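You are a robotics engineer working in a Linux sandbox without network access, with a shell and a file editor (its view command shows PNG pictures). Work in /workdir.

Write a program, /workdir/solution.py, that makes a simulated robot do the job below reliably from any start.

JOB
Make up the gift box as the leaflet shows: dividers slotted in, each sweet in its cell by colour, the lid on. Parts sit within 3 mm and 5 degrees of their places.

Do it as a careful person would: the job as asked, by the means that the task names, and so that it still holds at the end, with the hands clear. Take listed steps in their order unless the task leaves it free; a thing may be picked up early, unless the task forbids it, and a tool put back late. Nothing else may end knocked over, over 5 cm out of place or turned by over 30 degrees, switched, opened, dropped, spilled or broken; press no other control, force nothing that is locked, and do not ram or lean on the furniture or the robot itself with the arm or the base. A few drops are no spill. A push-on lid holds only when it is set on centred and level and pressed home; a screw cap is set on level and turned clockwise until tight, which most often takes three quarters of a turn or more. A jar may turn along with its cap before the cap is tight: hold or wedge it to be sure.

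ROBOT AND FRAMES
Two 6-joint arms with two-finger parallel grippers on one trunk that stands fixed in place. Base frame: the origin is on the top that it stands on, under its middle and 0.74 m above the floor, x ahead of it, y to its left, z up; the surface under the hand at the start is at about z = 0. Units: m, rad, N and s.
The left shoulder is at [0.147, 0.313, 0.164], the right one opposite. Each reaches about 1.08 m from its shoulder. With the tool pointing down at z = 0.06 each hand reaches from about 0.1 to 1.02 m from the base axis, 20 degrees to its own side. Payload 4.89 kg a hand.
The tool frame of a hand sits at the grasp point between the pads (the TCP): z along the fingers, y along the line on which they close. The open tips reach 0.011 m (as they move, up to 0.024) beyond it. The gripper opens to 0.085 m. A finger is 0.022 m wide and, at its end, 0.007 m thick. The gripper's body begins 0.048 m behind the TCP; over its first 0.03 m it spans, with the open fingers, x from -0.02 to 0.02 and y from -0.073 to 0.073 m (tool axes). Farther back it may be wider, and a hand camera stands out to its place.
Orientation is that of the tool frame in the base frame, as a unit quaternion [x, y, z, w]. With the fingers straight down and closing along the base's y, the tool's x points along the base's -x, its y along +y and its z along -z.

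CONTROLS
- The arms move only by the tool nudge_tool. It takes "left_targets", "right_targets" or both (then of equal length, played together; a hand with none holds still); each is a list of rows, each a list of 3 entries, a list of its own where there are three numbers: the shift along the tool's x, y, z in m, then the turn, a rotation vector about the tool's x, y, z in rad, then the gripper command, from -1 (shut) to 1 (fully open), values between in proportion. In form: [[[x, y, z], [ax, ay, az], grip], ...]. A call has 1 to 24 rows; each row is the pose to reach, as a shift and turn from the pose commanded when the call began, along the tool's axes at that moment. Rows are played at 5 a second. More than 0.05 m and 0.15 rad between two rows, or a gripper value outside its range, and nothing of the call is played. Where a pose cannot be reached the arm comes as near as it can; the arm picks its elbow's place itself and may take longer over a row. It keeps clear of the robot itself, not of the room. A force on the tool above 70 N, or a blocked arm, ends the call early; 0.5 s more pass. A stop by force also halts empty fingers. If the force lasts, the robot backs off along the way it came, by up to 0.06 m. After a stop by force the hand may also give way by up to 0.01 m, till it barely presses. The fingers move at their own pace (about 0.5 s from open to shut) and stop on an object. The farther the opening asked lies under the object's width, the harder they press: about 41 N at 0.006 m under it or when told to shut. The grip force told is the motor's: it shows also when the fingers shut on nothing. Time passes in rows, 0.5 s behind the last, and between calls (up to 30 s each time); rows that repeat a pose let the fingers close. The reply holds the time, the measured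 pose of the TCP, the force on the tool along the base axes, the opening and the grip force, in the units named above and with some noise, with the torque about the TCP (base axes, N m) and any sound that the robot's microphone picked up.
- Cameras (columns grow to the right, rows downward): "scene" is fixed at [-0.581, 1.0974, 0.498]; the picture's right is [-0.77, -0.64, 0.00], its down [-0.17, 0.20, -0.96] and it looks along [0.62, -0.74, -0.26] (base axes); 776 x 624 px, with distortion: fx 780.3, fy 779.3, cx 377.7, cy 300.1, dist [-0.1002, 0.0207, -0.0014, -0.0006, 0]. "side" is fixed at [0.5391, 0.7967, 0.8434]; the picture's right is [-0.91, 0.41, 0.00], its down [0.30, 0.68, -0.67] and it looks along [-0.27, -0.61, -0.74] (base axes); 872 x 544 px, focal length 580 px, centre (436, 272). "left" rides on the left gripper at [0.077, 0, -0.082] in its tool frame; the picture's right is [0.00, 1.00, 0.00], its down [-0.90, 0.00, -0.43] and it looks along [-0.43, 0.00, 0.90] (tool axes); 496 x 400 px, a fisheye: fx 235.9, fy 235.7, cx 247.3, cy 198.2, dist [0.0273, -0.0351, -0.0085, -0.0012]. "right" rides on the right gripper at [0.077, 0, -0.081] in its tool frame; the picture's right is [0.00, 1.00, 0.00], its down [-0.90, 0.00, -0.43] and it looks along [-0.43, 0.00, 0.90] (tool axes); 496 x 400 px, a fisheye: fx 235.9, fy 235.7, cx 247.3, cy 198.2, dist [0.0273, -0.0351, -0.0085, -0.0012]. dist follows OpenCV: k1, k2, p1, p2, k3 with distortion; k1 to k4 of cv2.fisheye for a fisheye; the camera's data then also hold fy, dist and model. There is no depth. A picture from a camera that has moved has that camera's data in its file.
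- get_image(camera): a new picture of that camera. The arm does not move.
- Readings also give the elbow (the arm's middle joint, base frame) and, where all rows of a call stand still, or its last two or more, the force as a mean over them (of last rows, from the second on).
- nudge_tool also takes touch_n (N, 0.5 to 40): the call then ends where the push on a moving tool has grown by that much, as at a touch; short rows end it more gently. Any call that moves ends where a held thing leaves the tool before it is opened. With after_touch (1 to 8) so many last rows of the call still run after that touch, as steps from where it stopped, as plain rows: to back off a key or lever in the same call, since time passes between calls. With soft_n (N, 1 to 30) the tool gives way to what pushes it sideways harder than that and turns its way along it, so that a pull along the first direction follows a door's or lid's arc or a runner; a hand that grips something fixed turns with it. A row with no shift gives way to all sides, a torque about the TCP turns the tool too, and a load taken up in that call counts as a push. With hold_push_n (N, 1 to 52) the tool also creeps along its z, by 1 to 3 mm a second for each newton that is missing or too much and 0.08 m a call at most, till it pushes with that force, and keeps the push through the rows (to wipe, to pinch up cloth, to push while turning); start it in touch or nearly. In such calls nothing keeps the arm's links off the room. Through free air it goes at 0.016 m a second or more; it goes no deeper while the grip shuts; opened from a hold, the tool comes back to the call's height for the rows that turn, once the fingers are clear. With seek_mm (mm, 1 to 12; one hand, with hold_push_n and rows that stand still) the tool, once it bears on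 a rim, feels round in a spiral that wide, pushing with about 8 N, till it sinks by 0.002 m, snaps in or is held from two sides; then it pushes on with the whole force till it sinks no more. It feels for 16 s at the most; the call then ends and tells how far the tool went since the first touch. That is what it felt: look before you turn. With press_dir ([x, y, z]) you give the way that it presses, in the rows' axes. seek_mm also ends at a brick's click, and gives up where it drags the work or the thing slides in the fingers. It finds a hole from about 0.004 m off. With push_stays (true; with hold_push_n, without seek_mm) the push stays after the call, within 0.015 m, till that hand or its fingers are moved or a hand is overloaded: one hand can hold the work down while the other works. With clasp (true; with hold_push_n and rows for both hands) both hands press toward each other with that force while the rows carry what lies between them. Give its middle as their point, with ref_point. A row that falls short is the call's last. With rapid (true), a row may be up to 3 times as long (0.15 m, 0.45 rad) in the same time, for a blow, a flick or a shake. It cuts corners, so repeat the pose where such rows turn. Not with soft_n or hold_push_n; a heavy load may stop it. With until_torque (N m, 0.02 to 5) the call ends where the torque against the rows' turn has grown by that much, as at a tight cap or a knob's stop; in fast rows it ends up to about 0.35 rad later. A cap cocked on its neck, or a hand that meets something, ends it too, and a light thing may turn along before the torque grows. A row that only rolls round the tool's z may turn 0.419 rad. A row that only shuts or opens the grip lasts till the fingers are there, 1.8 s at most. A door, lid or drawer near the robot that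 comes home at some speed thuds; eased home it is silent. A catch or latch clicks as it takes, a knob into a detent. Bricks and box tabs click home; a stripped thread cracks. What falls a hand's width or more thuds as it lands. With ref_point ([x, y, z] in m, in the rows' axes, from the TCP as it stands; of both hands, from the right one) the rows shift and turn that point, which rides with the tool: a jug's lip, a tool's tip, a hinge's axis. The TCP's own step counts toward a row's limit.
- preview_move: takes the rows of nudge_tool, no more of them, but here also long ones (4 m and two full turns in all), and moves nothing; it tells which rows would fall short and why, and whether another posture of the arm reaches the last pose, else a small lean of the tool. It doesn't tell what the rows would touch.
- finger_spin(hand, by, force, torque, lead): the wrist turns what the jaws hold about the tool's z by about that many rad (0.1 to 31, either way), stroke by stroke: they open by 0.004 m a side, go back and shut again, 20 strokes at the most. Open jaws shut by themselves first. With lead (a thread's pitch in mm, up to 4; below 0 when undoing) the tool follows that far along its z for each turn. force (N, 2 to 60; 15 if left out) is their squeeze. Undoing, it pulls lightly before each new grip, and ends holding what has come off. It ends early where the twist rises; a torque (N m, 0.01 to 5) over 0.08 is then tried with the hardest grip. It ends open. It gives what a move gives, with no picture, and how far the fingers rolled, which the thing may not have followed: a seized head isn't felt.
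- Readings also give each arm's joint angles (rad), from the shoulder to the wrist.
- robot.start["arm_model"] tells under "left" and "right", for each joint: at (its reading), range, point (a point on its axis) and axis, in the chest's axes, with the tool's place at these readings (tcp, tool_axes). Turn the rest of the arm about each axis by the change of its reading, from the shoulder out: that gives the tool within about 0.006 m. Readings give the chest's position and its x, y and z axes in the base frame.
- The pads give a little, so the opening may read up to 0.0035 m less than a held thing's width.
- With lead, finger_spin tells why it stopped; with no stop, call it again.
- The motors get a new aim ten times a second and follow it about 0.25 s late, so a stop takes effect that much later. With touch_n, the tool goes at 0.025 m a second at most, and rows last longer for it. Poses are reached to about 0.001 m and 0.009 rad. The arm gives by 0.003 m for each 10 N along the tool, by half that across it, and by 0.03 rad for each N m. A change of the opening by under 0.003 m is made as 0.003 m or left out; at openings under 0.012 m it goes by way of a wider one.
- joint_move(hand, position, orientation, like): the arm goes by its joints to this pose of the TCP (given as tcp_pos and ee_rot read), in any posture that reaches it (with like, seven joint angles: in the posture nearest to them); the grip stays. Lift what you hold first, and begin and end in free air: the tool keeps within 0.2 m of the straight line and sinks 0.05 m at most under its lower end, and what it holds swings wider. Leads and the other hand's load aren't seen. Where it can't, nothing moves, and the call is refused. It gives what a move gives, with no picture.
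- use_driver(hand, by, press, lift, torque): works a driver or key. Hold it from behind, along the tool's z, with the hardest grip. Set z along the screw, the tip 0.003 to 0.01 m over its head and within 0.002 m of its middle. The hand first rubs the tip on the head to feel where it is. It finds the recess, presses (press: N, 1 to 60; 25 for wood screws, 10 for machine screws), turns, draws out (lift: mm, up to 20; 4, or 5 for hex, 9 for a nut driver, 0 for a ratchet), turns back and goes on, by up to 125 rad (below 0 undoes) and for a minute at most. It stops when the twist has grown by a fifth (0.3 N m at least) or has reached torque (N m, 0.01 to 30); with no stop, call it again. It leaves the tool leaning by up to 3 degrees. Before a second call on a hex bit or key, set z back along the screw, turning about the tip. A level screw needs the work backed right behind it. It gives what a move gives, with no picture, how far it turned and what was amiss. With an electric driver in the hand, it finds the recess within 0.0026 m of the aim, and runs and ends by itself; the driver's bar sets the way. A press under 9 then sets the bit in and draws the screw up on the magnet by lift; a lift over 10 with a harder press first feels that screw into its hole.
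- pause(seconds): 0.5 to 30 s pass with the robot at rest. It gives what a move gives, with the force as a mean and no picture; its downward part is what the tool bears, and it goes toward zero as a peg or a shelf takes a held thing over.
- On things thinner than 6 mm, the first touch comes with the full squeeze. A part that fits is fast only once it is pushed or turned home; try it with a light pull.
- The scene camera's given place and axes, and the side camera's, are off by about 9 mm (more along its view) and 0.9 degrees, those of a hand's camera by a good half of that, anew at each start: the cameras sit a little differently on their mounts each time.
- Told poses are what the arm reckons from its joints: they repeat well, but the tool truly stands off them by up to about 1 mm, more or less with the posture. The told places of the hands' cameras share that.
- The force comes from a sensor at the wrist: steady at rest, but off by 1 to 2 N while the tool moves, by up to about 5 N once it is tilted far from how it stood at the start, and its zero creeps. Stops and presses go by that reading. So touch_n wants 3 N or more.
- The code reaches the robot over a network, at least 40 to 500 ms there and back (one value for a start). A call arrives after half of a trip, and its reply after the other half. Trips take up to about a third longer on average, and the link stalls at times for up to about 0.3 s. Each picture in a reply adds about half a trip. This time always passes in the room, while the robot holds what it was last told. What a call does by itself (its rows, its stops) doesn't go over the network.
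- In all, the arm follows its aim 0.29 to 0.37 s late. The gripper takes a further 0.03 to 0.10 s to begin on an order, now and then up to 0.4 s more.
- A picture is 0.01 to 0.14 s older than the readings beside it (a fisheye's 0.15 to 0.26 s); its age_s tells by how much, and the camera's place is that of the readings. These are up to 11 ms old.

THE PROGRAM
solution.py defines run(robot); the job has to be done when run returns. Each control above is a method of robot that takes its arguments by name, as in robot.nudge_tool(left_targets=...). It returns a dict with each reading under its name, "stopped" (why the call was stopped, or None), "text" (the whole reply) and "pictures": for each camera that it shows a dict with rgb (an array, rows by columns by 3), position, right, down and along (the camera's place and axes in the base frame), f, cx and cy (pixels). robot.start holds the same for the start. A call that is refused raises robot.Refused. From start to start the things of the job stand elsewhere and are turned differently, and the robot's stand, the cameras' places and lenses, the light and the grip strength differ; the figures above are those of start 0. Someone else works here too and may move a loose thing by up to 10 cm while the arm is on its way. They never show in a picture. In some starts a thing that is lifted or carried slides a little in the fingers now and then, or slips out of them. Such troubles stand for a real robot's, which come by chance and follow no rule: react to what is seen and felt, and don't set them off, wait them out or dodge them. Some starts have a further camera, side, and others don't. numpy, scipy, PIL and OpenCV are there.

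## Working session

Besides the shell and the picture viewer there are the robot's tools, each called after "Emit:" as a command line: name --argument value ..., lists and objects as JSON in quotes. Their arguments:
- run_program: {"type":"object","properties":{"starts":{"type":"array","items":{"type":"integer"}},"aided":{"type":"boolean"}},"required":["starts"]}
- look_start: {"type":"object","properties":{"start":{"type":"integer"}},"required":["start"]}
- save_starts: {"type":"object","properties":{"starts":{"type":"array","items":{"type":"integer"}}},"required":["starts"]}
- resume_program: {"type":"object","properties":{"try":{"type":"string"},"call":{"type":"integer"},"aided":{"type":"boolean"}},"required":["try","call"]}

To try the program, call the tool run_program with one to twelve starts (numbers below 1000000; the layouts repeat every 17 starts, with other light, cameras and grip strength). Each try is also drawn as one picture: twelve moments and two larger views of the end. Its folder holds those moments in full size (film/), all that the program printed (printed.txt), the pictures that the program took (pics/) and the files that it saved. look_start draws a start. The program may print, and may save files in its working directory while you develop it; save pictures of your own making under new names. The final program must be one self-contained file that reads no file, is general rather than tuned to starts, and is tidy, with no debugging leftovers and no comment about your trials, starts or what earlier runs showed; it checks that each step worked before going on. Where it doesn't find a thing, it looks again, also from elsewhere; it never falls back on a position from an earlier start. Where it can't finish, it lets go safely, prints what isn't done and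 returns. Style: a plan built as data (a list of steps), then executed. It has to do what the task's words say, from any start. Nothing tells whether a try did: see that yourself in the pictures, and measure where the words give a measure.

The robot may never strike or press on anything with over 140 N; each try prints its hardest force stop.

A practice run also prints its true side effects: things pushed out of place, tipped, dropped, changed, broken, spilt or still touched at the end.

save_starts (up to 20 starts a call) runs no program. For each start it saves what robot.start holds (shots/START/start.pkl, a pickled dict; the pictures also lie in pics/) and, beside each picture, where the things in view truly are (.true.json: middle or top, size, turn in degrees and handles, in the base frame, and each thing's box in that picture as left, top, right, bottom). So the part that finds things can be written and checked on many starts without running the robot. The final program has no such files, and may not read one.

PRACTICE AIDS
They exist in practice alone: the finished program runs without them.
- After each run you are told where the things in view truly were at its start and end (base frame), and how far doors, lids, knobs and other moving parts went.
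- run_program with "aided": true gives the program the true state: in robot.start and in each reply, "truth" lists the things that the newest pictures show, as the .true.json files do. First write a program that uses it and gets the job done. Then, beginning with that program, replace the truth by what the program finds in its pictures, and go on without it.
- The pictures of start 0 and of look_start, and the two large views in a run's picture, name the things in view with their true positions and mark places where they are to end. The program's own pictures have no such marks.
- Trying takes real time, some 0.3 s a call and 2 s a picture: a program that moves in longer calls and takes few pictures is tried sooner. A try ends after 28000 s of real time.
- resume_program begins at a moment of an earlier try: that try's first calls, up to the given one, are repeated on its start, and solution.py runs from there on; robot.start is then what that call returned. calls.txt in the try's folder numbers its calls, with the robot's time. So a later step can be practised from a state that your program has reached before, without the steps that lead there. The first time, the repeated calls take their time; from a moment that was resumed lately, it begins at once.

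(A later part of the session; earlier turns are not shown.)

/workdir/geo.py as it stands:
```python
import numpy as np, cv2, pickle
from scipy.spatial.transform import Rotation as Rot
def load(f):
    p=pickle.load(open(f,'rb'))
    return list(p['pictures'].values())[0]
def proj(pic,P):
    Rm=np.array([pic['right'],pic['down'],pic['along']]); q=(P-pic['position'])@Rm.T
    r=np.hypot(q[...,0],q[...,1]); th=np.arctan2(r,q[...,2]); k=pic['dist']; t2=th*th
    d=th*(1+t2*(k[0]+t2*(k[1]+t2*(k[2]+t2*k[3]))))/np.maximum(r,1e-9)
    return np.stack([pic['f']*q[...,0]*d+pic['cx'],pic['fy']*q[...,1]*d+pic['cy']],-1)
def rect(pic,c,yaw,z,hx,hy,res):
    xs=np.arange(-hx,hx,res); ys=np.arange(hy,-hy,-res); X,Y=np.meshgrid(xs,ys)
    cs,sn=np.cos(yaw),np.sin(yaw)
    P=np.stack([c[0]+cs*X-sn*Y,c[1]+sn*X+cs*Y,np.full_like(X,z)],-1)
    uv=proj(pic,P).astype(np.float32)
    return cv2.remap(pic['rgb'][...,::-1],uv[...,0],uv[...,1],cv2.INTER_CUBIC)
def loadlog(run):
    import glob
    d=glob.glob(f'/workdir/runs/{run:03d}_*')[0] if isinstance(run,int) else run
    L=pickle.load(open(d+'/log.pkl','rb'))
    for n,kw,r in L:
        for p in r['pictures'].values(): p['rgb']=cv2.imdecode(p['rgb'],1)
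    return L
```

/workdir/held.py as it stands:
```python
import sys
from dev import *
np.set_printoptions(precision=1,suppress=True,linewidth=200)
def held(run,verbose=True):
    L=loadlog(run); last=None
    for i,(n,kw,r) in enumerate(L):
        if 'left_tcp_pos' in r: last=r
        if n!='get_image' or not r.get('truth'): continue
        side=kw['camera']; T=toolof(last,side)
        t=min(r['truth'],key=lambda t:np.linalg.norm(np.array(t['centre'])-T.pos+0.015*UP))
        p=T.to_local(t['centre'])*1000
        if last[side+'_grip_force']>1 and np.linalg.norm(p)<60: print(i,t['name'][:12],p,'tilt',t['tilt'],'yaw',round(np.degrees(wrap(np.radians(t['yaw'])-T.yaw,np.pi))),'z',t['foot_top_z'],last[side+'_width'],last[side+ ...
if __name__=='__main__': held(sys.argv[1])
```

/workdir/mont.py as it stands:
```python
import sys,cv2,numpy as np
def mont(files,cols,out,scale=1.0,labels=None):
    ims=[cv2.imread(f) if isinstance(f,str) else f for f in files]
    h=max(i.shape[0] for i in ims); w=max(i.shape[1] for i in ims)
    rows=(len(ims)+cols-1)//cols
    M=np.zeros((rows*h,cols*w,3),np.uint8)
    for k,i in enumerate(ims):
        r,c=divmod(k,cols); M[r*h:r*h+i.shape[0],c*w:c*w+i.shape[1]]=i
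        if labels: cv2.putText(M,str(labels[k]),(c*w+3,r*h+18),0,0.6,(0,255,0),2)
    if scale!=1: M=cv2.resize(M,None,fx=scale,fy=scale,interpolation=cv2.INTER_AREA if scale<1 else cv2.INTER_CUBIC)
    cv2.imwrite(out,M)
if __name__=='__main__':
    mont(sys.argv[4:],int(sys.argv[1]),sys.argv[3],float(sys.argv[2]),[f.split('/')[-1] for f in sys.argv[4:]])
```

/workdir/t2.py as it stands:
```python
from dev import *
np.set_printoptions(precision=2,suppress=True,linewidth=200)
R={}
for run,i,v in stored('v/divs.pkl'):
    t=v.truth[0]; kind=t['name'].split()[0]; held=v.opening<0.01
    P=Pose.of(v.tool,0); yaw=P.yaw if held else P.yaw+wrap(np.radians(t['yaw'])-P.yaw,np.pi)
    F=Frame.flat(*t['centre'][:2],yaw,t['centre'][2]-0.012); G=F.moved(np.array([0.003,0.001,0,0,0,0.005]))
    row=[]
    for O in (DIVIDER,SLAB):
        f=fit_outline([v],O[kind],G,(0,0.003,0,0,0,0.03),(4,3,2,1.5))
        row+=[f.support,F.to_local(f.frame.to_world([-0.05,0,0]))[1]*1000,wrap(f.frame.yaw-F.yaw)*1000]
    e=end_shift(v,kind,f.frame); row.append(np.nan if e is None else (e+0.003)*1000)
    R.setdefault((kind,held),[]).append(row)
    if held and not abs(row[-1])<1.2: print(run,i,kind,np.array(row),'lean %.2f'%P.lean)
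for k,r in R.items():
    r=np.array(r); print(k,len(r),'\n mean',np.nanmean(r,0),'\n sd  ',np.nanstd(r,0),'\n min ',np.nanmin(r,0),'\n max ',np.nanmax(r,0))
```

View /workdir/runs/014_start0/film.png

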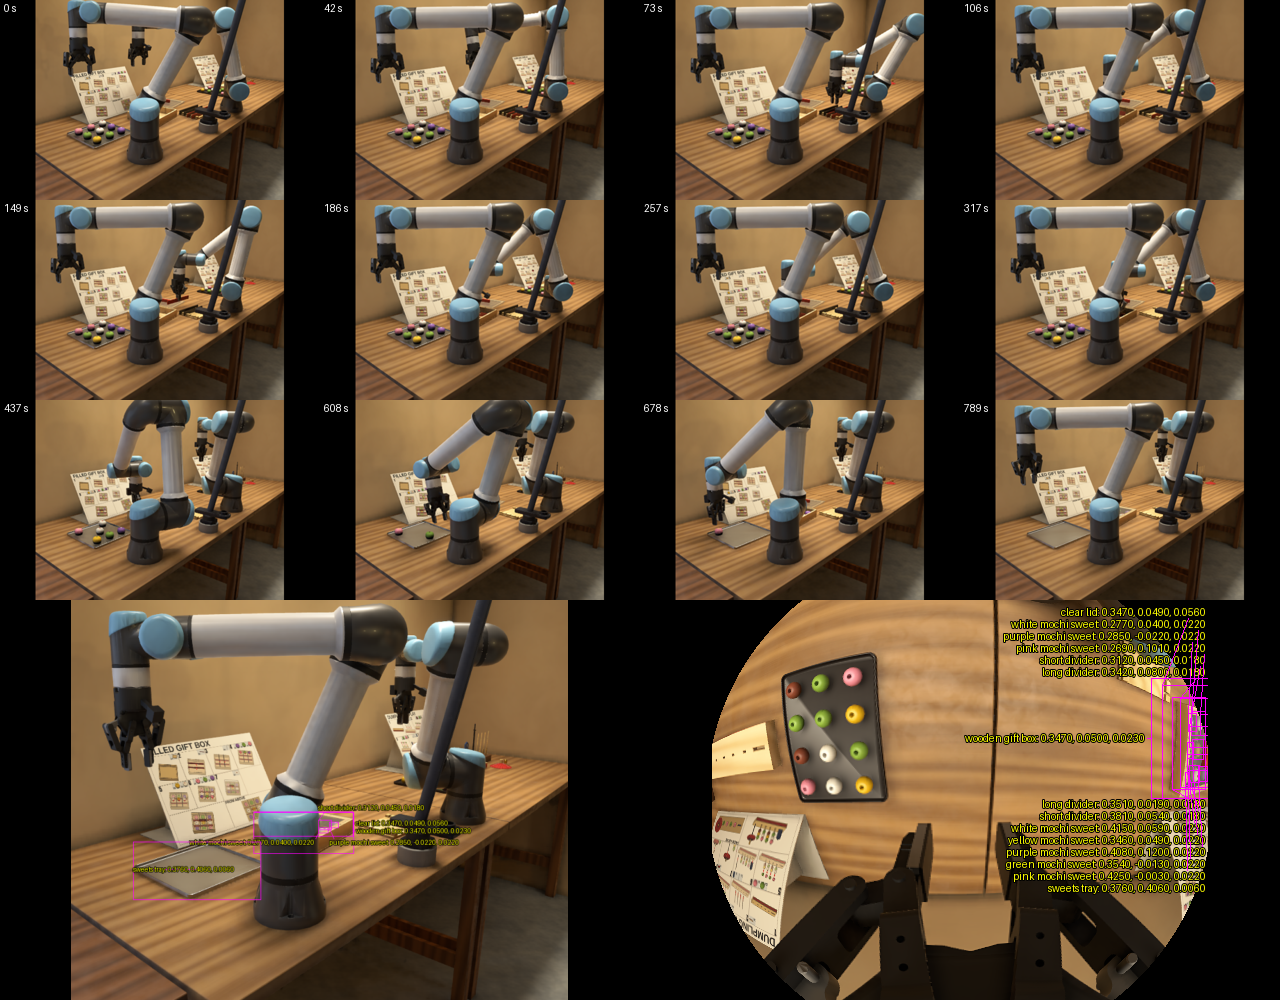

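```bash
cd /workdir; for s in 1 8; do echo == $s; sed -n '/STEP slot/,$p' runs/014_start$s/notes.txt | cut -c1-110 | awk 'NR<75' | grep -v "^[0-9]* divider" | tail -48; done; python3 held.py runs/014_start1; python3 held.py runs/014_start8
```

```text
== 1
72 sink [364.1,44.8,46.3] 0.440 [0.14,0.35,0.07]
73 sink [363.9,44.8,42.1] 0.700 [0.16,0.19,0.07]
74 sink [364.,44.8,42.1] 0.830 [0.16,0.16,0.08]
75 sink [364.,44.6,40.3] 0.800 [0.12,0.24,0.06]
76 sink [364.1,44.8,39.] 0.340 [0.16,0.23,0.07]
77 sink [364.1,44.8,38.2] 0.540 [0.21,0.27,0.07]
78 sink [364.1,44.9,38.2] 2.790 [0.15,0.2,0.05]
79 sink [364.1,44.9,38.2] 5.250 [0.13,0.27,0.06]
79 home -0.300
82 track 0.964 240 [0.139,-0.09,0.] -0.004
82 STEP slot in a long divider
85 grip -0.260 0 0.940
94 held 0.705 43 [-4.8,0.3,0.] [0.,0.,0.002]
98 track 0.952 236 [-0.5,-0.,0.] -0.001
98 held 0.729 43 [-2.2,0.,0.] [0.,-0.,0.001]
100 track 0.952 238 [-0.026,0.18,0.] 0.001
100 held 0.737 42 [1.1,0.1,0.] [-0.,0.,0.001]
102 sink [353.9,-16.3,81.] 0.000 [0.18,0.31,0.05]
103 sink [353.8,-16.4,80.1] -0.070 [0.13,0.25,0.04]
104 sink [353.8,-16.4,79.] -0.070 [0.23,0.38,0.07]
105 sink [353.9,-16.5,78.2] 0.070 [0.17,0.24,0.06]
106 sink [354.,-16.5,77.7] 1.590 [0.19,0.34,0.06]
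107 sink [353.7,-16.4,77.2] 2.450 [0.19,0.47,0.07]
108 sink [353.5,-16.4,76.2] 2.680 [0.28,0.48,0.1]
109 sink [353.7,-16.3,75.] 3.250 [0.3,0.5,0.1]
110 sink [353.6,-16.2,73.9] 3.220 [0.2,0.5,0.1]
111 sink [353.5,-16.3,72.7] 3.020 [0.19,0.49,0.07]
112 sink [353.1,-16.1,71.3] 3.200 [0.05,0.47,0.04]
113 sink [352.9,-16.1,71.] 3.170 [0.1,0.5,0.1]
114 sink [353.,-16.,69.8] 4.070 [0.1,0.5,0.1]
114 wiggle 7
115 sink [353.2,-16.1,69.5] 2.080 [0.2,0.39,0.06]
116 sink [353.,-16.,68.1] 3.250 [0.3,0.5,0.1]
117 sink [352.9,-16.,68.] 3.100 [0.2,0.5,0.1]
118 sink [352.6,-16.,66.9] 3.200 [0.2,0.5,0.1]
119 sink [352.4,-16.4,66.] 3.140 [0.2,0.5,0.]
120 sink [352.7,-16.2,64.8] 3.180 [0.29,0.48,0.06]
121 sink [352.5,-15.9,63.6] 3.230 [0.2,0.5,0.1]
122 sink [352.8,-15.9,62.7] 3.440 [0.3,0.5,0.1]
123 sink [352.8,-15.8,61.6] 3.740 [0.22,0.42,0.09]
123 wiggle 6
124 sink [353.5,-16.1,61.1] 2.800 [0.2,0.6,0.1]
125 sink [353.5,-16.1,61.1] 2.690 [0.2,0.5,0.1]
126 sink [353.8,-16.1,59.9] 2.610 [0.1,0.5,0.1]
127 sink [353.4,-16.,58.4] 2.830 [0.2,0.5,0.]
128 sink [353.1,-16.,57.1] 3.220 [0.16,0.47,0.05]
129 sink [353.1,-15.9,56.7] 5.280 [0.16,0.45,0.05]
129 wiggle 5
== 8
68 sink [388.1,-64.4,43.9] -0.500 [0.02,-0.07,0.02]
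69 sink [388.3,-64.3,42.7] -0.360 [0.02,-0.08,0.02]
70 sink [388.2,-63.9,41.7] -0.550 [0.06,-0.06,0.]
71 sink [388.2,-64.2,40.6] -0.540 [0.09,-0.09,0.]
72 sink [388.3,-64.2,39.5] -0.590 [0.06,-0.06,0.]
73 sink [388.2,-64.1,38.7] -0.380 [0.01,-0.05,0.01]
74 sink [388.4,-64.1,37.7] 0.460 [0.09,-0.07,0.]
75 sink [388.5,-64.1,37.7] 2.500 [0.06,-0.09,0.]
76 sink [388.5,-64.,37.7] 5.130 [0.05,-0.07,0.]
76 home -0.400
79 track 0.981 258 [-0.159,0.024,0.] 0.003
79 STEP slot in a long divider
83 grip -0.260 0 1.642
91 held 0.846 44 [0.05,0.193,-0.] [-0.,0.,0.005]
95 track 0.964 239 [-0.184,0.318,0.] 0.001
95 held 0.593 32 [-6.9,0.,0.] [-0.,0.,0.002]
97 track 0.968 244 [-0.416,-0.492,0.] 0.001
97 held 0.554 31 [-2.1,0.,-0.] [-0.,0.,0.003]
101 sink [325.2,-57.4,80.7] 0.000 [0.17,0.04,0.02]
102 sink [325.1,-57.6,79.8] 0.010 [0.14,0.01,0.03]
103 sink [325.2,-57.5,78.8] -0.110 [0.14,0.05,0.01]
104 sink [325.1,-57.6,78.2] 0.000 [0.14,0.02,0.02]
105 sink [325.1,-57.5,77.7] 1.210 [0.29,0.02,0.02]
106 sink [324.9,-57.1,76.8] 1.870 [0.35,0.05,0.01]
107 sink [325.1,-57.,75.4] 2.280 [0.31,0.03,0.02]
108 sink [325.5,-56.8,74.6] 2.150 [0.31,0.02,0.06]
109 sink [325.,-57.5,73.1] 2.180 [0.36,0.01,0.]
110 sink [325.2,-57.7,72.4] 2.310 [0.31,0.01,0.]
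111 sink [325.3,-57.4,71.8] 2.250 [0.32,0.,0.02]
112 sink [325.2,-57.3,70.3] 2.140 [0.37,0.03,0.01]
113 sink [325.2,-57.2,69.9] 2.130 [0.34,0.03,0.02]
114 sink [326.,-57.2,68.4] 1.930 [0.33,0.,0.11]
115 sink [325.7,-57.7,67.7] 1.920 [0.36,-0.02,0.03]
116 sink [325.7,-57.7,66.] 2.000 [0.35,-0.06,0.05]
117 sink [325.7,-57.6,65.5] 2.000 [0.31,-0.04,0.03]
118 sink [325.1,-58.2,64.4] 1.990 [0.37,-0.03,0.01]
119 sink [325.2,-58.,63.6] 1.990 [0.33,-0.03,0.02]
120 sink [325.2,-57.8,62.] 1.890 [0.31,-0.06,0.03]
121 sink [325.2,-57.7,61.5] 1.860 [0.31,-0.09,0.04]
122 sink [325.3,-57.6,59.7] 1.960 [0.33,-0.09,0.03]
123 sink [325.3,-58.3,59.3] 1.660 [0.38,-0.05,0.02]
124 sink [325.5,-58.4,58.3] 1.690 [0.38,-0.06,0.04]
125 sink [325.3,-58.1,57.4] 1.660 [0.39,-0.08,0.05]
126 sink [325.4,-57.9,57.] 4.310 [0.32,-0.05,0.04]
126 wiggle 7
127 sink [325.6,-58.2,56.9] 3.140 [0.3,-0.05,0.05]
128 sink [325.7,-58.1,56.9] 5.840 [0.3,-0.06,0.05]
128 wiggle 6
46 long divider [-4.6 -0.9 19.5] tilt 0 yaw 0 z [0.057, 0.082] 0.0039 34.7
50 long divider [-4.4  0.6 19.5] tilt 0 yaw 0 z [0.058, 0.082] 0.0039 35.2
55 long divider [-4.1  0.6 19.6] tilt 0 yaw 0 z [0.052, 0.076] 0.0039 35.1
94 long divider [-5.1  0.1 19.7] tilt 0 yaw 0 z [0.058, 0.082] 0.0039 35.2
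98 long divider [-4.8  0.2 19.6] tilt 0 yaw 0 z [0.058, 0.083] 0.0039 35.6
100 long divider [-4.7  0.6 19. ] tilt 0 yaw 0 z [0.051, 0.075] 0.0039 35.4
139 long divider [-4.   0.5 18.3] tilt 8 yaw 0 z [0.006, 0.058] 0.0039 35.7
43 long divider [-0.3 -0.1 19.7] tilt 0 yaw 0 z [0.057, 0.083] 0.0038 31.5
48 long divider [-0.2 -0.1 19.9] tilt 0 yaw 0 z [0.058, 0.082] 0.0038 31.4
51 long divider [-0.2 -0.1 19.7] tilt 0 yaw 0 z [0.051, 0.075] 0.0038 31.2
91 long divider [-5.4 -0.4 19.3] tilt 1 yaw 0 z [0.057, 0.083] 0.0038 30.8
95 long divider [-5.2  0.2 19.9] tilt 0 yaw -1 z [0.058, 0.083] 0.0038 31.4
97 long divider [-4.8 -0.1 19.4] tilt 0 yaw 0 z [0.051, 0.075] 0.0038 31.6
135 long divider [-4.8 -0.2 17.8] tilt 11 yaw 0 z [0.006, 0.07] 0.0038 31.5
```

```bash
cd /workdir; for s in 0 1 2 3 4 7 8 9 10 11 12 14 15; do [ -d runs/014_start$s ] && { echo == $s; python3 held.py runs/014_start$s | awk '{print}' | cut -c1-64 | grep -v -E "mochi|moch" | awk '{printf "%s | ", $0} NR%3==0{print ""} END{print ""}' | sed 's/divider/d/g; s/divide/d/g; s/  */ /g'; }; done 2>&1 | cut -c1-200
```

```text
== 0
44 long d [ 0.8 0.5 20. ] tilt 1 yaw 0 z [0.057, 0.082] 0 | 48 long d [-0.2 0.1 20.3] tilt 0 yaw 0 z [0.057, 0.081] 0 | 52 long d [ 0.3 -0.6 20.9] tilt 0 yaw 0 z [0.05, 0.074] 0. | 
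91 long d [-0. -0.1 19.7] tilt 1 yaw 0 z [0.057, 0.082] 0 | 95 long d [ 0.2 -0.2 20.9] tilt 0 yaw 0 z [0.058, 0.083] 0 | 99 long d [ 0.2 -0.4 20.1] tilt 0 yaw 0 z [0.051, 0.075] 0 | 
139 short d [-0.5 -0.2 19.9] tilt 180 yaw 0 z [0.058, 0.082 | 143 short d [-0.4 -0.1 21.2] tilt 180 yaw 0 z [0.056, 0.081 | 146 short d [-0.3 0.3 21.3] tilt 180 yaw 0 z [0.05, 0.074] | 
189 short d [-0.3 -0.2 19.8] tilt 180 yaw 0 z [0.058, 0.082 | 193 short d [-0.5 0.2 19.1] tilt 180 yaw 0 z [0.057, 0.082 | 196 short d [-0.6 0.3 20. ] tilt 180 yaw 0 z [0.051, 0.075 | 
512 clear lid [ 0.5 -0.6 19.3] tilt 0 yaw -1 z [0.058, 0.089] 0. | 516 clear lid [ 0.7 -0.5 19.3] tilt 0 yaw 0 z [0.058, 0.09] 0.01 | 518 clear lid [-0.8 0.2 19.6] tilt 0 yaw 0 z [0.075, 0.107] 0.0 | 
520 clear lid [ 0.3 -0.7 19.6] tilt 0 yaw 0 z [0.054, 0.086] 0.0 | 
== 1
46 long d [-4.6 -0.9 19.5] tilt 0 yaw 0 z [0.057, 0.082] 0 | 50 long d [-4.4 0.6 19.5] tilt 0 yaw 0 z [0.058, 0.082] 0 | 55 long d [-4.1 0.6 19.6] tilt 0 yaw 0 z [0.052, 0.076] 0 | 
94 long d [-5.1 0.1 19.7] tilt 0 yaw 0 z [0.058, 0.082] 0 | 98 long d [-4.8 0.2 19.6] tilt 0 yaw 0 z [0.058, 0.083] 0 | 100 long d [-4.7 0.6 19. ] tilt 0 yaw 0 z [0.051, 0.075] | 
139 long d [-4. 0.5 18.3] tilt 8 yaw 0 z [0.006, 0.058] | 
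== 2
44 long d [ 0.4 -0.5 19.4] tilt 0 yaw 0 z [0.058, 0.083] 0 | 48 long d [ 0.7 -0.5 19. ] tilt 0 yaw 1 z [0.058, 0.082] 0 | 50 long d [ 1. -0.2 19.8] tilt 0 yaw 1 z [0.051, 0.075] 0 | 
90 long d [-5. 0.3 18.7] tilt 0 yaw 0 z [0.058, 0.083] 0 | 94 long d [-5.1 0.5 19.7] tilt 0 yaw 0 z [0.058, 0.083] 0 | 96 long d [-5.1 -0.1 19.5] tilt 0 yaw 0 z [0.051, 0.075] 0 | 
133 short d [-0.3 -0.2 19.8] tilt 180 yaw 0 z [0.057, 0.082 | 137 short d [-0.1 0.2 20.6] tilt 180 yaw 0 z [0.058, 0.083 | 139 short d [-0.2 0.3 20.3] tilt 180 yaw 0 z [0.051, 0.076 | 
182 short d [-0.2 -0.4 19.6] tilt 179 yaw 0 z [0.057, 0.082 | 186 short d [-0.8 0.3 20.1] tilt 180 yaw 0 z [0.058, 0.083 | 188 short d [-0. 0. 19.5] tilt 180 yaw 0 z [0.051, 0.076 | 

== 3
60 long d [18.5 0.4 35.7] tilt 0 yaw 0 z [0.057, 0.083] 0 | 64 long d [16.4 0.5 38.7] tilt 4 yaw 0 z [0.047, 0.086] 0 | 67 long d [16.4 0.3 37.9] tilt 2 yaw 0 z [0.045, 0.075] 0 | 
125 long d [18.2 -0.4 30.7] tilt 0 yaw -1 z [0.059, 0.083] | 129 long d [18.2 0.3 31.7] tilt 0 yaw 0 z [0.058, 0.082] | 131 long d [18.4 0.5 31. ] tilt 0 yaw 0 z [0.051, 0.075] | 
170 short d [-0.3 -0.1 19.7] tilt 180 yaw 0 z [0.058, 0.082 | 174 short d [ 0.1 -0.2 20. ] tilt 180 yaw 0 z [0.058, 0.083 | 176 short d [-0.2 -0.3 19.9] tilt 180 yaw 0 z [0.051, 0.075 | 
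222 short d [ 3. -0.1 21.4] tilt 180 yaw 0 z [0.058, 0.082 | 227 short d [ 3.2 0.1 21.2] tilt 180 yaw -1 z [0.058, 0.08 | 229 short d [ 2.9 0.2 21.2] tilt 180 yaw 0 z [0.051, 0.076 | 
567 clear lid [-1.1 -0.2 20.1] tilt 1 yaw 0 z [0.057, 0.09] 0.01 | 572 clear lid [-0.1 -0.3 20.7] tilt 0 yaw 0 z [0.057, 0.089] 0.0 | 574 clear lid [-0.3 -0.3 20.4] tilt 0 yaw 0 z [0.075, 0.108] 0.0 |
576 clear lid [-0.5 -0.2 20.7] tilt 0 yaw 0 z [0.053, 0.085] 0.0 | 
== 4
88 long d [15.7 0.1 29.5] tilt 0 yaw 0 z [0.059, 0.083] 0 | 92 long d [15.6 -0.6 30.5] tilt 0 yaw 0 z [0.059, 0.083] 0 | 94 long d [16.1 -0.4 29.7] tilt 0 yaw 0 z [0.05, 0.075] 0. | 
155 long d [17.9 0.2 35.6] tilt 0 yaw -1 z [0.058, 0.082] | 
== 7
77 long d [18.7 -0.5 36.1] tilt 0 yaw 0 z [0.057, 0.082] 0 | 81 long d [17.9 0.2 36.6] tilt 0 yaw 0 z [0.057, 0.082] 0 | 83 long d [18.6 0.4 36.4] tilt 0 yaw 0 z [0.051, 0.075] 0 | 

== 8
43 long d [-0.3 -0.1 19.7] tilt 0 yaw 0 z [0.057, 0.083] 0 | 48 long d [-0.2 -0.1 19.9] tilt 0 yaw 0 z [0.058, 0.082] 0 | 51 long d [-0.2 -0.1 19.7] tilt 0 yaw 0 z [0.051, 0.075] 0 | 
91 long d [-5.4 -0.4 19.3] tilt 1 yaw 0 z [0.057, 0.083] 0 | 95 long d [-5.2 0.2 19.9] tilt 0 yaw -1 z [0.058, 0.083] | 97 long d [-4.8 -0.1 19.4] tilt 0 yaw 0 z [0.051, 0.075] 0 | 
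135 long d [-4.8 -0.2 17.8] tilt 11 yaw 0 z [0.006, 0.07] | 
== 9

== 10
43 long d [ 0.6 0.6 20.4] tilt 0 yaw 0 z [0.058, 0.082] 0 | 47 long d [ 1.7 -0.8 20.3] tilt 0 yaw 0 z [0.058, 0.082] 0 | 50 long d [ 0.6 -0.6 20.2] tilt 0 yaw 0 z [0.05, 0.075] 0. | 
91 long d [-4.3 0.7 19.6] tilt 0 yaw 0 z [0.058, 0.082] 0 | 95 long d [-5.3 0.9 19. ] tilt 0 yaw 0 z [0.058, 0.083] 0 | 97 long d [-4.8 1. 19.7] tilt 1 yaw 0 z [0.05, 0.076] 0. | 
114 long d [-10.1 0.2 39.4] tilt 0 yaw 0 z [0.006, 0.03 | 
== 11
55 long d [-4.1 0.3 18.5] tilt 1 yaw 0 z [0.058, 0.083] 0 | 59 long d [-5. 0.1 18.7] tilt 0 yaw 0 z [0.057, 0.082] 0 | 61 long d [-5. 0.6 18.3] tilt 0 yaw 0 z [0.05, 0.075] 0. | 
99 long d [-0.8 0. 19.4] tilt 0 yaw 0 z [0.058, 0.083] 0 | 103 long d [ 0.1 -0.7 19.8] tilt 0 yaw 0 z [0.058, 0.083] | 105 long d [-0.1 0.1 19.4] tilt 0 yaw 0 z [0.051, 0.075] | 
143 short d [-0. -0.6 20.2] tilt 180 yaw -1 z [0.057, 0.08 | 148 short d [ 0.5 0.2 20.3] tilt 180 yaw 0 z [0.058, 0.082 | 150 short d [ 0.9 0. 20.3] tilt 180 yaw 0 z [0.051, 0.075 | 
196 short d [ 0.2 -0.6 20. ] tilt 180 yaw 0 z [0.057, 0.082 | 201 short d [-0. -0.1 20.1] tilt 180 yaw 0 z [0.058, 0.083 | 203 short d [-0.4 0.1 20.2] tilt 180 yaw 0 z [0.05, 0.075] | 

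== 12
61 long d [18.3 0.2 36.7] tilt 0 yaw 0 z [0.057, 0.081] 0 | 65 long d [18.2 0.1 36.2] tilt 0 yaw 0 z [0.059, 0.083] 0 | 67 long d [18. 0.4 36.7] tilt 0 yaw 0 z [0.05, 0.075] 0. | 
119 long d [17.9 -0.6 31.2] tilt 0 yaw 0 z [0.058, 0.082] | 123 long d [17.9 -0.2 32. ] tilt 0 yaw 0 z [0.058, 0.083] | 126 long d [18. 0.1 31.8] tilt 0 yaw 0 z [0.05, 0.075] 0 | 
165 short d [-0.6 -0.2 20.9] tilt 179 yaw 0 z [0.057, 0.082 | 169 short d [-0.8 -0.3 20.3] tilt 180 yaw 0 z [0.057, 0.081 | 172 short d [-0.6 -0. 20.1] tilt 180 yaw 0 z [0.051, 0.075 | 
223 short d [-3.9 0.1 18.9] tilt 180 yaw 0 z [0.059, 0.083 | 227 short d [-4.9 -0.2 19. ] tilt 180 yaw 0 z [0.057, 0.081 | 230 short d [-4.1 -0.5 18.8] tilt 180 yaw 0 z [0.051, 0.075 | 
559 clear lid [-1. 0.3 20.3] tilt 0 yaw 0 z [0.058, 0.089] 0.0 | 563 clear lid [-0. 0.4 19.9] tilt 0 yaw -1 z [0.058, 0.09] 0.0 | 565 clear lid [-0.1 0.5 19.8] tilt 0 yaw -1 z [0.075, 0.108] 0. | 
567 clear lid [-0.8 -0.1 20. ] tilt 0 yaw 0 z [0.054, 0.086] 0.0 | 
== 15
46 long d [-4.7 0.8 19.6] tilt 0 yaw 0 z [0.059, 0.083] 0 | 50 long d [-4.4 0.3 18.9] tilt 0 yaw 0 z [0.058, 0.083] 0 | 52 long d [-4.7 0.7 19.6] tilt 0 yaw 0 z [0.051, 0.076] 0 | 
92 long d [-3.7 -0. 19.3] tilt 0 yaw 0 z [0.059, 0.083] 0 | 96 long d [-4.2 0.1 18.9] tilt 0 yaw 1 z [0.059, 0.083] 0 | 99 long d [-4.4 0.6 18.5] tilt 0 yaw -1 z [0.051, 0.076] | 
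138 short d [-4.6 0.6 19.1] tilt 180 yaw 0 z [0.059, 0.083 | 142 short d [-5.1 -0.2 19.2] tilt 180 yaw 0 z [0.058, 0.082 | 145 short d [-5.6 -0.5 19.7] tilt 180 yaw 0 z [0.051, 0.076 | 
188 short d [ 0. -0. 19.5] tilt 180 yaw 0 z [0.058, 0.082 | 192 short d [ 0.5 0.3 19.6] tilt 180 yaw 0 z [0.058, 0.082 | 195 short d [ 0.7 0.4 19.6] tilt 180 yaw 0 z [0.051, 0.076 | 
```

```bash
cd /workdir; timeout 500 python3 t2.py 2>&1 | cut -c1-140 | tail -70
```

```text
runs/014_start1 46 long [0.47 1.03 3.57 0.81 0.9  4.7  1.2 ] lean -0.26
runs/014_start1 50 long [ 0.7  -0.5   6.54  0.83 -0.62  4.07 -3.57] lean -0.26
runs/014_start1 55 long [ 0.82 -0.56 10.12  0.85 -0.72  6.14 -5.02] lean -0.26
runs/014_start1 100 long [ 0.67 -0.47  6.71  0.82 -0.64  5.49  1.49] lean -0.26
runs/014_start10 47 long [0.81 0.76 7.05 0.88 0.73 7.07 1.57] lean -0.00
runs/014_start10 114 long [ 0.83 -0.42  9.75  0.85 -0.41  5.54 -8.63] lean -0.26
runs/014_start12 65 long [ 0.85 -0.66  7.86  0.86 -0.51  5.94  1.42] lean -0.66
runs/014_start12 123 long [ 0.89 -0.3   6.81  0.83 -0.28  6.29  2.29] lean -0.50
runs/014_start12 126 long [ 0.92 -0.63  6.85  0.9  -0.62  6.64  2.44] lean -0.50
runs/014_start12 230 short [0.57 0.39 1.34 0.8  0.25 5.99 2.19] lean -0.50
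runs/014_start15 46 long [ 0.75 -0.78  2.48  0.79 -0.76  0.5  -2.  ] lean -0.26
runs/014_start15 50 long [ 0.53 -0.24 -2.11  0.61 -0.37  1.74  2.41] lean -0.26
runs/014_start15 52 long [ 0.55 -0.67  2.89  0.71 -0.68  1.35  1.96] lean -0.26
runs/014_start15 96 long [ 0.57 -0.02 -0.83  0.71 -0.04  1.33  1.68] lean -0.26
runs/014_start15 99 long [ 0.58 -0.62  1.02  0.68 -0.66  1.46  1.8 ] lean -0.26
runs/014_start2 90 long [ 0.51 -0.27  9.06  0.62 -0.18  7.08  1.59] lean -0.26
runs/014_start2 94 long [ 0.45 -0.25  7.47  0.59 -0.38  7.7   2.05] lean -0.26
runs/014_start2 96 long [0.45 0.37 6.01 0.58 0.23 6.87 1.93] lean -0.26
runs/014_start2 182 short [ 0.54  0.53  4.37  0.52  0.38  4.62 14.18] lean -0.00
runs/014_start3 125 long [0.88 0.22 2.61 0.91 0.16 3.25 1.89] lean -0.50
runs/014_start3 129 long [ 0.66 -0.53  3.6   0.9  -0.56  3.25  1.37] lean -0.50
runs/014_start3 131 long [ 0.7  -0.73  3.21  0.83 -0.76  3.73  1.97] lean -0.50
runs/014_start4 88 long [ 0.79 -0.23  4.31  0.86 -0.15  1.93  2.01] lean -0.50
runs/014_start4 92 long [0.67 0.43 5.74 0.8  0.6  4.92 1.21] lean -0.50
runs/014_start4 94 long [0.66 0.17 6.01 0.88 0.39 5.46 2.71] lean -0.49
runs/014_start4 155 long [ 0.82 -0.44  6.25  0.83 -0.45  6.29  1.87] lean -0.65
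runs/014_start7 77 long [0.9  0.4  4.71 0.89 0.25 5.34 2.46] lean -0.65
runs/014_start7 81 long [ 0.88 -0.36  2.95  0.89 -0.48  3.19  1.58] lean -0.65
runs/014_start7 83 long [ 0.88 -0.55  3.46  0.92 -0.66  4.3   1.7 ] lean -0.65
runs/014_start8 97 long [ 0.47 -0.04 -2.56  0.49 -0.23 -3.33  1.83] lean -0.25
runs/014_start9 76 long [0.54 0.43 5.14 0.95 0.09 0.92 1.48] lean -0.65
runs/015_start1 167 long [0.61 0.48 2.73 0.84 0.34 2.58 1.57] lean -0.26
runs/015_start1 171 long [ 0.7  -0.72  3.69  0.79 -0.68  3.67  2.25] lean -0.26
runs/015_start1 173 long [ 0.79 -0.8   5.36  0.83 -0.92  3.68 -6.11] lean -0.27
runs/015_start14 118 long [ 0.59 -0.23  9.42  0.53  0.09  0.14   nan] lean -0.65
runs/015_start14 123 long [ 0.88  0.12  6.43  0.89 -0.15  7.46  1.63] lean -0.65
runs/015_start8 46 long [ 0.38 -0.29  0.68  0.52 -0.15  6.36  1.77] lean 0.00
('long', False) 96 
 mean [ 0.65 -0.25  4.52  0.88 -0.27  4.45 -0.42] 
 sd   [0.07 0.55 5.89 0.06 0.53 5.53 2.62] 
 min  [ 0.42 -1.5  -9.11  0.61 -1.5  -5.77 -9.96] 
 max  [ 0.82  1.4  15.38  0.95  1.64 13.84  3.78]
('long', True) 77 
 mean [ 0.7  -0.19  4.67  0.78 -0.21  4.77  0.59] 
 sd   [0.16 0.49 3.97 0.13 0.47 2.95 1.79] 
 min  [  0.33  -1.18 -12.07   0.46  -1.05  -3.33  -8.63] 
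 max  [ 0.92  1.03 13.67  0.95  0.9  10.49  2.71]
('short', False) 64 
 mean [ 0.66 -0.28  4.45  0.76 -0.21  4.18  0.04] 
 sd   [0.2  0.54 6.69 0.24 0.62 6.32 2.64] 
 min  [  0.    -1.72 -10.06   0.    -1.9  -10.99  -6.18] 
 max  [ 0.86  0.73 17.8   0.91  0.75 17.7  15.47]
('short', True) 36 
 mean [ 0.76 -0.03  3.52  0.78 -0.05  3.66  0.68] 
 sd   [0.09 0.3  3.01 0.11 0.3  3.13 2.35] 
 min  [ 0.54 -0.5  -2.74  0.45 -0.47 -2.4  -0.5 ] 
 max  [ 0.87  0.73  7.6   0.9   0.75  7.77 14.18]
```

```bash
cd /workdir; cat > t.py <<'E'
from geo import loadlog
import glob,re,collections
C=collections.Counter(); H=collections.Counter(); ex={}
for run in sorted(glob.glob('runs/0*_start*')):
    try: L=loadlog(run)
    except Exception as e: continue
    for i,(n,kw,r) in enumerate(L):
        if r.get('stopped'):
            k=re.sub(r'[-\d.]+','#',r['stopped']); C[k]+=1; ex[k]=(run,i,r['stopped'],{a:b for a,b in kw.items() if 'targets' not in a})
        if r.get('heard'): H[str(r['heard'])]+=1
for k,c in C.items(): print(c,ex[k])
print(H)
L=loadlog('runs/014_start0'); print([k for k in L[60][2]]); print(L[60][2]['text'])
E
python3 t.py; sed -n '/STEP put the lid/,$p' runs/014_start0/notes.txt | cut -c1-110;  sed -n '/STEP put the lid/,$p' runs/014_start3/notes.txt | cut -c1-110
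```

```text
8 ('runs/015_start5', 119, 'stopped in row 3 (left hand): the held thing left the tool; the commanded pose is now the measured one', {})
5 ('runs/015_start3', 171, 'stopped in row 10 (right hand): the held thing left the tool; the commanded pose is now the measured one', {})
4 ('runs/015_start5', 106, 'stopped in row 7 (right hand): the force on the tool passed its limit at 70 N (the readings are from after the stop); the commanded pose is now the measured one', {})
11 ('runs/015_start9', 238, 'stopped in row 7 (right hand): the arm was blocked (hand on something outside); the commanded pose is now the measured one', {})
1 ('runs/015_start5', 89, 'stopped in row 7 (right hand): the arm was blocked; the commanded pose is now the measured one', {})
1 ('runs/015_start7', 221, "stopped in row 5 (right hand): the force on the tool changed by as much as was asked; the commanded pose now lies on the row's line, as far along as the tool got", {'touch_n': 6})
Counter({'thud': 2})
['stopped', 'text', 'time_s', 'left_tcp_pos', 'left_ee_rot', 'left_wrist_force', 'left_mean force', 'left_torque', 'left_width', 'left_grip_force', 'left_joint angles', 'left_elbow', 'right_tcp_pos', 'right_ee_rot', 'right_wrist_force', 'right_mean force', 'right_torque', 'right_width', 'right_grip_force', 'right_joint angles', 'right_elbow', "right joints allow a turn about the tool's z of", 'chest position', 'chest axes', 'truth', 'pictures']
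time_s: 102.9
left_tcp_pos: [0.3798, 0.5489, 0.3018]
left_ee_rot: [-0.001, 1.0, 0.002, -0.002]
left_wrist_force: [0.4, -0.6, 0.9]
left_mean force: [0.41, -0.34, 0.9]
left_torque: [0.09, 0.05, -0.01]
left_width: 0.0853
left_grip_force: 0.1
left_joint angles: [-0.78, -0.421, 0.0, 2.012, 1.592, 1.574, -0.778]
left_elbow: [-0.059, 0.2931, 0.5519]
right_tcp_pos: [0.3402, 0.0797, 0.0773]
right_ee_rot: [-0.069, 0.998, 0.004, 0.002]
right_wrist_force: [0.6, -0.2, 0.7]
right_mean force: [0.51, -0.34, 0.88]
right_torque: [0.0, 0.13, 0.03]
right_width: 0.004
right_grip_force: 37.2
right_joint angles: [0.822, 0.356, 0.0, 1.887, 2.248, 1.567, 0.684]
right_elbow: [0.156, -0.307, 0.562]
right joints allow a turn about the tool's z of: [2.269, -3.665]
chest position: [-0.0001, 0.0001, 0.164]
chest axes: [[1.0, 0.0, 0.0], [0.0, 1.0, 0.0], [0.0, 0.0, 1.0]]
498 STEP put the lid on
501 track 1.000 255 [0.5,0.1,0.] -0.000
506 lid 0.928 295 [1.6,0.8,0.] 0.001
508 lid 0.878 260 [0.125,0.223,0.] 0.000
512 held 0.721 176 [-0.447,0.008,-0.084] [-0.002,-0.002,0.006]
516 track 0.688 143 [-1.,0.1,0.] 0.002
518 track 0.738 189 [-0.304,0.018,0.] 0.001
520 held 0.852 208 [0.15,-0.1,-0.01] [0.002,-0.,0.002]
522 sink [347.4,49.4,83.7] 0.000 [-0.19,0.13,0.01]
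523 sink [347.4,49.4,83.1] -0.130 [-0.23,0.15,0.]
524 sink [347.2,49.3,81.5] -0.230 [-0.15,0.12,0.02]
525 sink [347.2,49.6,81.1] -0.380 [-0.17,0.09,0.02]
526 sink [347.2,49.3,79.9] -0.110 [-0.16,0.11,0.02]
527 sink [347.2,49.6,79.] -0.150 [-0.14,0.09,0.02]
528 sink [347.3,49.5,77.6] 0.260 [-0.23,0.06,-0.03]
529 sink [347.3,49.5,77.1] 0.350 [-0.2,-0.04,-0.01]
530 sink [347.2,49.4,75.5] 0.250 [-0.19,0.11,0.]
531 sink [347.2,49.4,75.2] 0.820 [-0.14,0.,0.]
532 sink [347.2,49.6,75.] 3.570 [0.08,-0.15,0.02]
533 sink [347.4,49.9,74.9] 4.380 [0.02,-0.21,0.02]
534 sink [347.4,49.7,74.9] 7.520 [-0.33,0.26,-0.03]
535 press -0.193 [-0.3,-0.1,8.5] [-0.09,0.15,-0.12]
536 press -0.193 [1.6,1.5,10.3] [-0.3,0.6,0.1]
537 press -0.193 [-1.1,-1.1,13.5] [0.08,-0.27,-0.06]
538 press -0.193 [0.7,0.5,15.3] [-0.28,0.11,0.04]
539 press -0.293 [0.2,-0.1,17.8] [-0.28,0.23,0.06]
543 lid on 0.812 [0.1,-0.,38.9] [-0.003,-0.002,0.005]
543 STEP clear the hands
539 STEP put the lid on
541 track 1.000 261 [0.7,1.3,0.] -0.007
546 lid 0.978 312 [-0.6,-0.7,0.] 0.001
549 lid 0.040 12 [-3.,1.2,0.] 0.013
549 TROUBLE the lid is not where it was seen
552 STEP put the lid on
555 track 1.000 264 [0.077,0.005,0.] 0.000
560 lid 0.994 314 [-0.8,-1.1,0.] -0.000
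563 lid 1.000 295 [-0.095,0.123,0.] 0.001
567 held 0.842 208 [-0.006,0.064,0.094] [0.003,-0.004,-0.]
572 track 0.898 185 [-0.013,-0.288,0.] -0.000
574 track 0.643 166 [-0.074,-0.205,0.] 0.000
576 held 0.806 199 [0.069,0.026,0.021] [0.,0.,0.]
578 sink [334.4,-122.8,85.] 0.000 [0.08,0.01,0.01]
579 sink [334.2,-122.8,84.4] 0.000 [0.09,-0.01,0.]
580 sink [334.2,-122.7,83.3] 0.180 [0.09,-0.07,0.01]
581 sink [334.1,-122.8,82.2] 0.030 [0.12,-0.04,0.01]
582 sink [334.3,-122.8,80.7] -0.020 [0.06,0.,0.02]
583 sink [334.2,-122.7,80.2] -0.260 [0.06,-0.04,0.01]
584 sink [334.4,-122.9,79.2] -0.170 [0.06,0.,0.01]
585 sink [334.2,-122.7,78.3] -0.060 [0.06,-0.04,0.]
586 sink [334.1,-122.6,77.3] -0.240 [0.16,0.04,0.01]
587 sink [334.6,-123.,76.3] 1.020 [-0.08,-0.26,0.02]
588 sink [334.6,-123.,76.2] 1.690 [-0.08,-0.24,0.03]
589 sink [334.7,-123.,76.] 4.550 [-0.24,-0.31,-0.05]
590 sink [334.8,-123.,76.] 7.840 [-0.09,-0.26,-0.04]
591 press -0.087 [-2.2,-1.6,9.6] [-0.05,-0.29,0.17]
592 press -0.187 [-2.9,-2.1,12.4] [-0.39,-0.08,-0.18]
593 press -0.187 [-3.5,-2.7,15.2] [0.41,-0.08,0.16]
594 press 0.013 [-4.2,-3.2,17.9] [-0.31,0.05,-0.15]
595 press 0.013 [-4.8,-3.6,20.8] [0.04,-0.07,0.17]
599 lid on 0.910 [-0.1,0.1,39.2] [0.001,-0.001,0.001]
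599 STEP clear the hands
```

```bash
cd /workdir; sed -n '/^def run/,/development logging/p' runs/016_start0/solution.py | head -90; cat runs/016_start0/notes.txt | cut -c1-150 | head -60; cat > t.py <<'E'
from dev import *
seen=set()
for run in sorted(glob.glob('runs/01[56]_start*')):
    L=loadlog(run)
    for i,(n,kw,r) in enumerate(L):
        for t in r.get('truth') or []:
            if 'sweet' in t['name'] and 'tray' not in t['name'] and t['tilt']>12:
                k=(run,t['name'],round(t['tilt']/10))
                if k not in seen: seen.add(k); print(run,i,t['name'][:6],t['centre'],t['tilt'],t['foot_top_z'])
E
python3 t.py
```

```text
def run(robot):
    resume(robot)
    hand = Hand(robot, 'left'); rng = np.random.default_rng(3)
    def truth():
        return robot.get_image(camera='left')['truth']
    def sweets(): return [t for t in truth() if 'mochi' in t['name']]
    def quiet(f, *a, **k):
        try: f(*a, **k)
        except Trouble as t: note('T', str(t)[:90])
    hand.go(hand.pose.at_height(0.12))
    b = [t for t in truth() if 'wooden' in t['name']][0]; box = Frame.flat(*b['centre'][:2], np.radians(b['yaw']))
    def near(p): return min(sweets(), key=lambda t: apart(t['centre'], p))
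    def show(tag, p):
        t = near(p); note(tag, t['name'][:6], box.to_local(t['centre']) * 1000, t['tilt'], t['foot_top_z']); return np.array(t['centre'])
    p = box.to_world([0, 0, 0]); p = show('at', p)
    for opening, force, dx, dy in ((0, 1.5, 8, 0), (0, 3, -8, 0), (0, 1.5, 0, 6), (0, 3, 0, -6), (0.02, 1.5, 8, 0), (0.02, 1.5, -8, 6), (0.028, 1.0, 8, -6), (0.028, 1.0, -8, 0)):
        hand.asked_opening = opening
        reach = tip_reach(opening)
        hand.go(Pose(np.array([p[0], p[1], 0.041 + reach]), box.yaw)); hand.settle(Pose(np.array([p[0], p[1], 0.039 + reach]), box.yaw))
        hand.lower(0); free = hand.force[2]
        for k in range(14):
            hand.lower(0.001 if hand.force[2] - free < 0.6 else 0.0005)
            if hand.force[2] - free > force: break
        note('pressed', opening, hand.pose.pos[2] - reach, hand.force[2] - free, hand.opening)
        step = box.rot @ [dx / 1000, dy / 1000, 0]
        quiet(hand.nudge, [(*(step * t), 0) for t in (0.2, 0.4, 0.6, 0.8, 1, 1, 1)])
        note('dragged', dx, dy, hand.force[2] - free); show('during', p)
        quiet(hand.nudge, [(0, 0, z, 0) for z in (0.002, 0.005, 0.01, 0.02, 0.03, 0.03)])
        p = show('after', p)
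    for n in range(7):
        hand.go(hand.pose.at_height(0.13), Pose(box.pos + [0.04, 0.12, 0.2], 0, -0.2))
        S = [t for t in sweets() if t['tilt'] == 0 and t['foot_top_z'][0] < 0.007]
        out = [t for t in S if np.abs(box.to_local(t['centre'])[:2]).max() > 0.13 and t['centre'][0] > 0.3]
        mid = [t for t in S if np.abs(wrap(box.to_local(t['centre'])[:2], CELL)).max() < 0.002 and t not in out]
        if not out + mid: break
        t = (out + mid)[0]; p = np.array(t['centre']); yaw = hand.easy_yaw(p, box.yaw + np.pi / 2 + CELL_DIAGONAL)
        hand.asked_opening = 0.052 if t in out else 0.045
        grip = Pose(np.array([p[0], p[1], t['foot_top_z'][0] + 0.0265]), yaw)
        hand.go(grip.at_height(0.1)); hand.settle(grip.at_height(0.07)); quiet(hand.go, grip, stride=0.004, touch_n=4)
        quiet(hand.set_opening, 0.038); note('hold', hand.opening, hand.squeeze)
        quiet(hand.go, grip.at_height(0.0845), stride=0.01)
        q = box.to_world([rng.uniform(-0.1, 0.1), rng.uniform(-0.06, 0.1), 0.0845])
        quiet(hand.go, Pose(q + [0, 0.06, 0], yaw))
        rows = []
        for k in range(4):
            hand.asked_opening = 0.038 if k < 1 else 0.048
            rows.append(hand._row(Pose(q + [0, 0.03 - 0.03 * k, 0], yaw).frame, hand.tool))
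        quiet(hand._play, rows); hand.lower(0); hand.lower(0)
        hand.go(hand.pose.at_height(0.14)); hand.asked_opening = 0.085
        for dy in (0.07, -0.07):
            hand.go(Pose(q + [0.05, dy, 0.06], 0, -0.3)); S = sweets()
        note('DROP', t['name'][:6], box.to_local(q) * 1000)
        for u in S:
            l = box.to_local(u['centre'])
            if u['tilt'] or u['foot_top_z'][0] > 0.007 or (np.abs(wrap(l[:2], CELL)).max() > 0.002 and np.abs(l[:2]).max() < 0.17): note('   ', u['name'][:6], l * 1000, u['tilt'], u['foot_top_z'])

# ---- development logging ----
def run(robot):
    global LOG
    LOG = _Log(robot)
    try: _run(LOG)
    finally: _pk.dump(LOG.log, open('log.pkl', 'wb')); open('notes.txt', 'w').write('\n'.join(_NOTES) + '\n')
6 at yellow [-0.1,-1.,22.] 0 [0.006, 0.037]
12 pressed 0 0.037 2.800 0.000
13 dragged 8 0 3.190
14 during yellow [7.9,-1.1,22.] 0 [0.006, 0.037]
16 after yellow [7.9,-1.1,22.] 0 [0.006, 0.037]
25 pressed 0 0.037 5.080 0.000
26 dragged -8 0 5.150
27 during yellow [0.,0.,22.] 0 [0.006, 0.037]
29 after yellow [-1.,0.1,22.] 0 [0.006, 0.037]
37 pressed 0 0.037 1.660 0.000
38 dragged 0 6 3.450
39 during yellow [-0.3,5.1,22.] 0 [0.006, 0.037]
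41 after yellow [-0.3,5.1,22.] 0 [0.006, 0.037]
48 pressed 0 0.037 3.240 0.000
49 dragged 0 -6 1.020
50 during yellow [1.,-0.1,22.] 0 [0.006, 0.037]
52 after yellow [0.,0.,22.] 0 [0.006, 0.037]
61 pressed 0.020 0.035 1.970 0.020
62 dragged 8 0 2.430
63 during yellow [7.9,-1.1,22.] 0 [0.006, 0.037]
65 after yellow [7.9,-1.1,22.] 0 [0.006, 0.037]
74 pressed 0.020 0.035 2.350 0.020
75 dragged -8 6 2.890
76 during yellow [-0.4,4.1,22.] 0 [0.006, 0.037]
78 after yellow [-0.3,5.1,22.] 0 [0.006, 0.037]
88 pressed 0.028 0.034 2.630 0.028
89 dragged 8 -6 2.110
90 during yellow [7.9,-1.1,22.] 0 [0.006, 0.037]
92 after yellow [7.9,-1.1,22.] 0 [0.006, 0.037]
103 pressed 0.028 0.033 4.340 0.028
104 dragged -8 0 2.180
105 during yellow [0.9,-1.1,22.] 0 [0.006, 0.037]
107 after yellow [-0.1,-1.,22.] 0 [0.006, 0.037]
113 hold 0.040 4.300
123 DROP purple [-82.9,-22.1,84.5]
123     purple [-68.,-74.3,25.] 91 [-0.003, 0.054]
123     white  [-68.3,2.5,22.] 0 [0.006, 0.037]
129 hold 0.040 3.600
139 DROP white  [60.3,33.1,84.5]
139     purple [-68.,-74.3,25.] 91 [-0.003, 0.054]
139     white  [48.3,71.,46.] 40 [0.02, 0.072]
139     white  [-68.3,2.5,22.] 0 [0.006, 0.037]
145 hold 0.040 4.700
155 DROP green  [-81.2,9.3,84.5]
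155     pink m [-67.9,63.1,22.] 0 [0.006, 0.037]
155     purple [-68.,-74.3,25.] 91 [-0.003, 0.054]
155     white  [48.3,71.,46.] 40 [0.02, 0.072]
155     white  [-61.9,-9.5,22.] 0 [0.006, 0.037]
155     green  [-83.3,17.8,40.] 44 [0.011, 0.068]
161 hold 0.039 2.200
171 DROP pink m [-4.2,-34.4,84.5]
171     pink m [-67.9,63.1,22.] 0 [0.006, 0.037]
171     purple [-68.,-74.3,25.] 91 [-0.003, 0.054]
171     white  [55.3,70.,36.] 59 [0.01, 0.063]
171     yellow [-5.5,-10.3,22.] 0 [0.006, 0.037]
171     white  [-61.9,-9.5,22.] 0 [0.006, 0.037]
171     purple [83.6,55.9,22.] 0 [0.006, 0.037]
171     green  [-83.3,17.8,40.] 44 [0.011, 0.068]
171     pink m [15.8,11.9,40.] 50 [0.008, 0.071]
177 hold 0.038 0.300
runs/016_start0 116 purple [0.288, -0.034, 0.025] 91 [-0.003, 0.054]
runs/016_start0 132 white  [0.383, 0.126, 0.046] 40 [0.02, 0.072]
runs/016_start0 148 green  [0.26, 0.055, 0.04] 44 [0.011, 0.068]
runs/016_start0 163 white  [0.39, 0.126, 0.036] 59 [0.01, 0.063]
runs/016_start0 164 pink m [0.359, 0.063, 0.04] 50 [0.008, 0.071]
runs/016_start0 180 green  [0.427, 0.063, 0.023] 160 [-0.002, 0.047]
```

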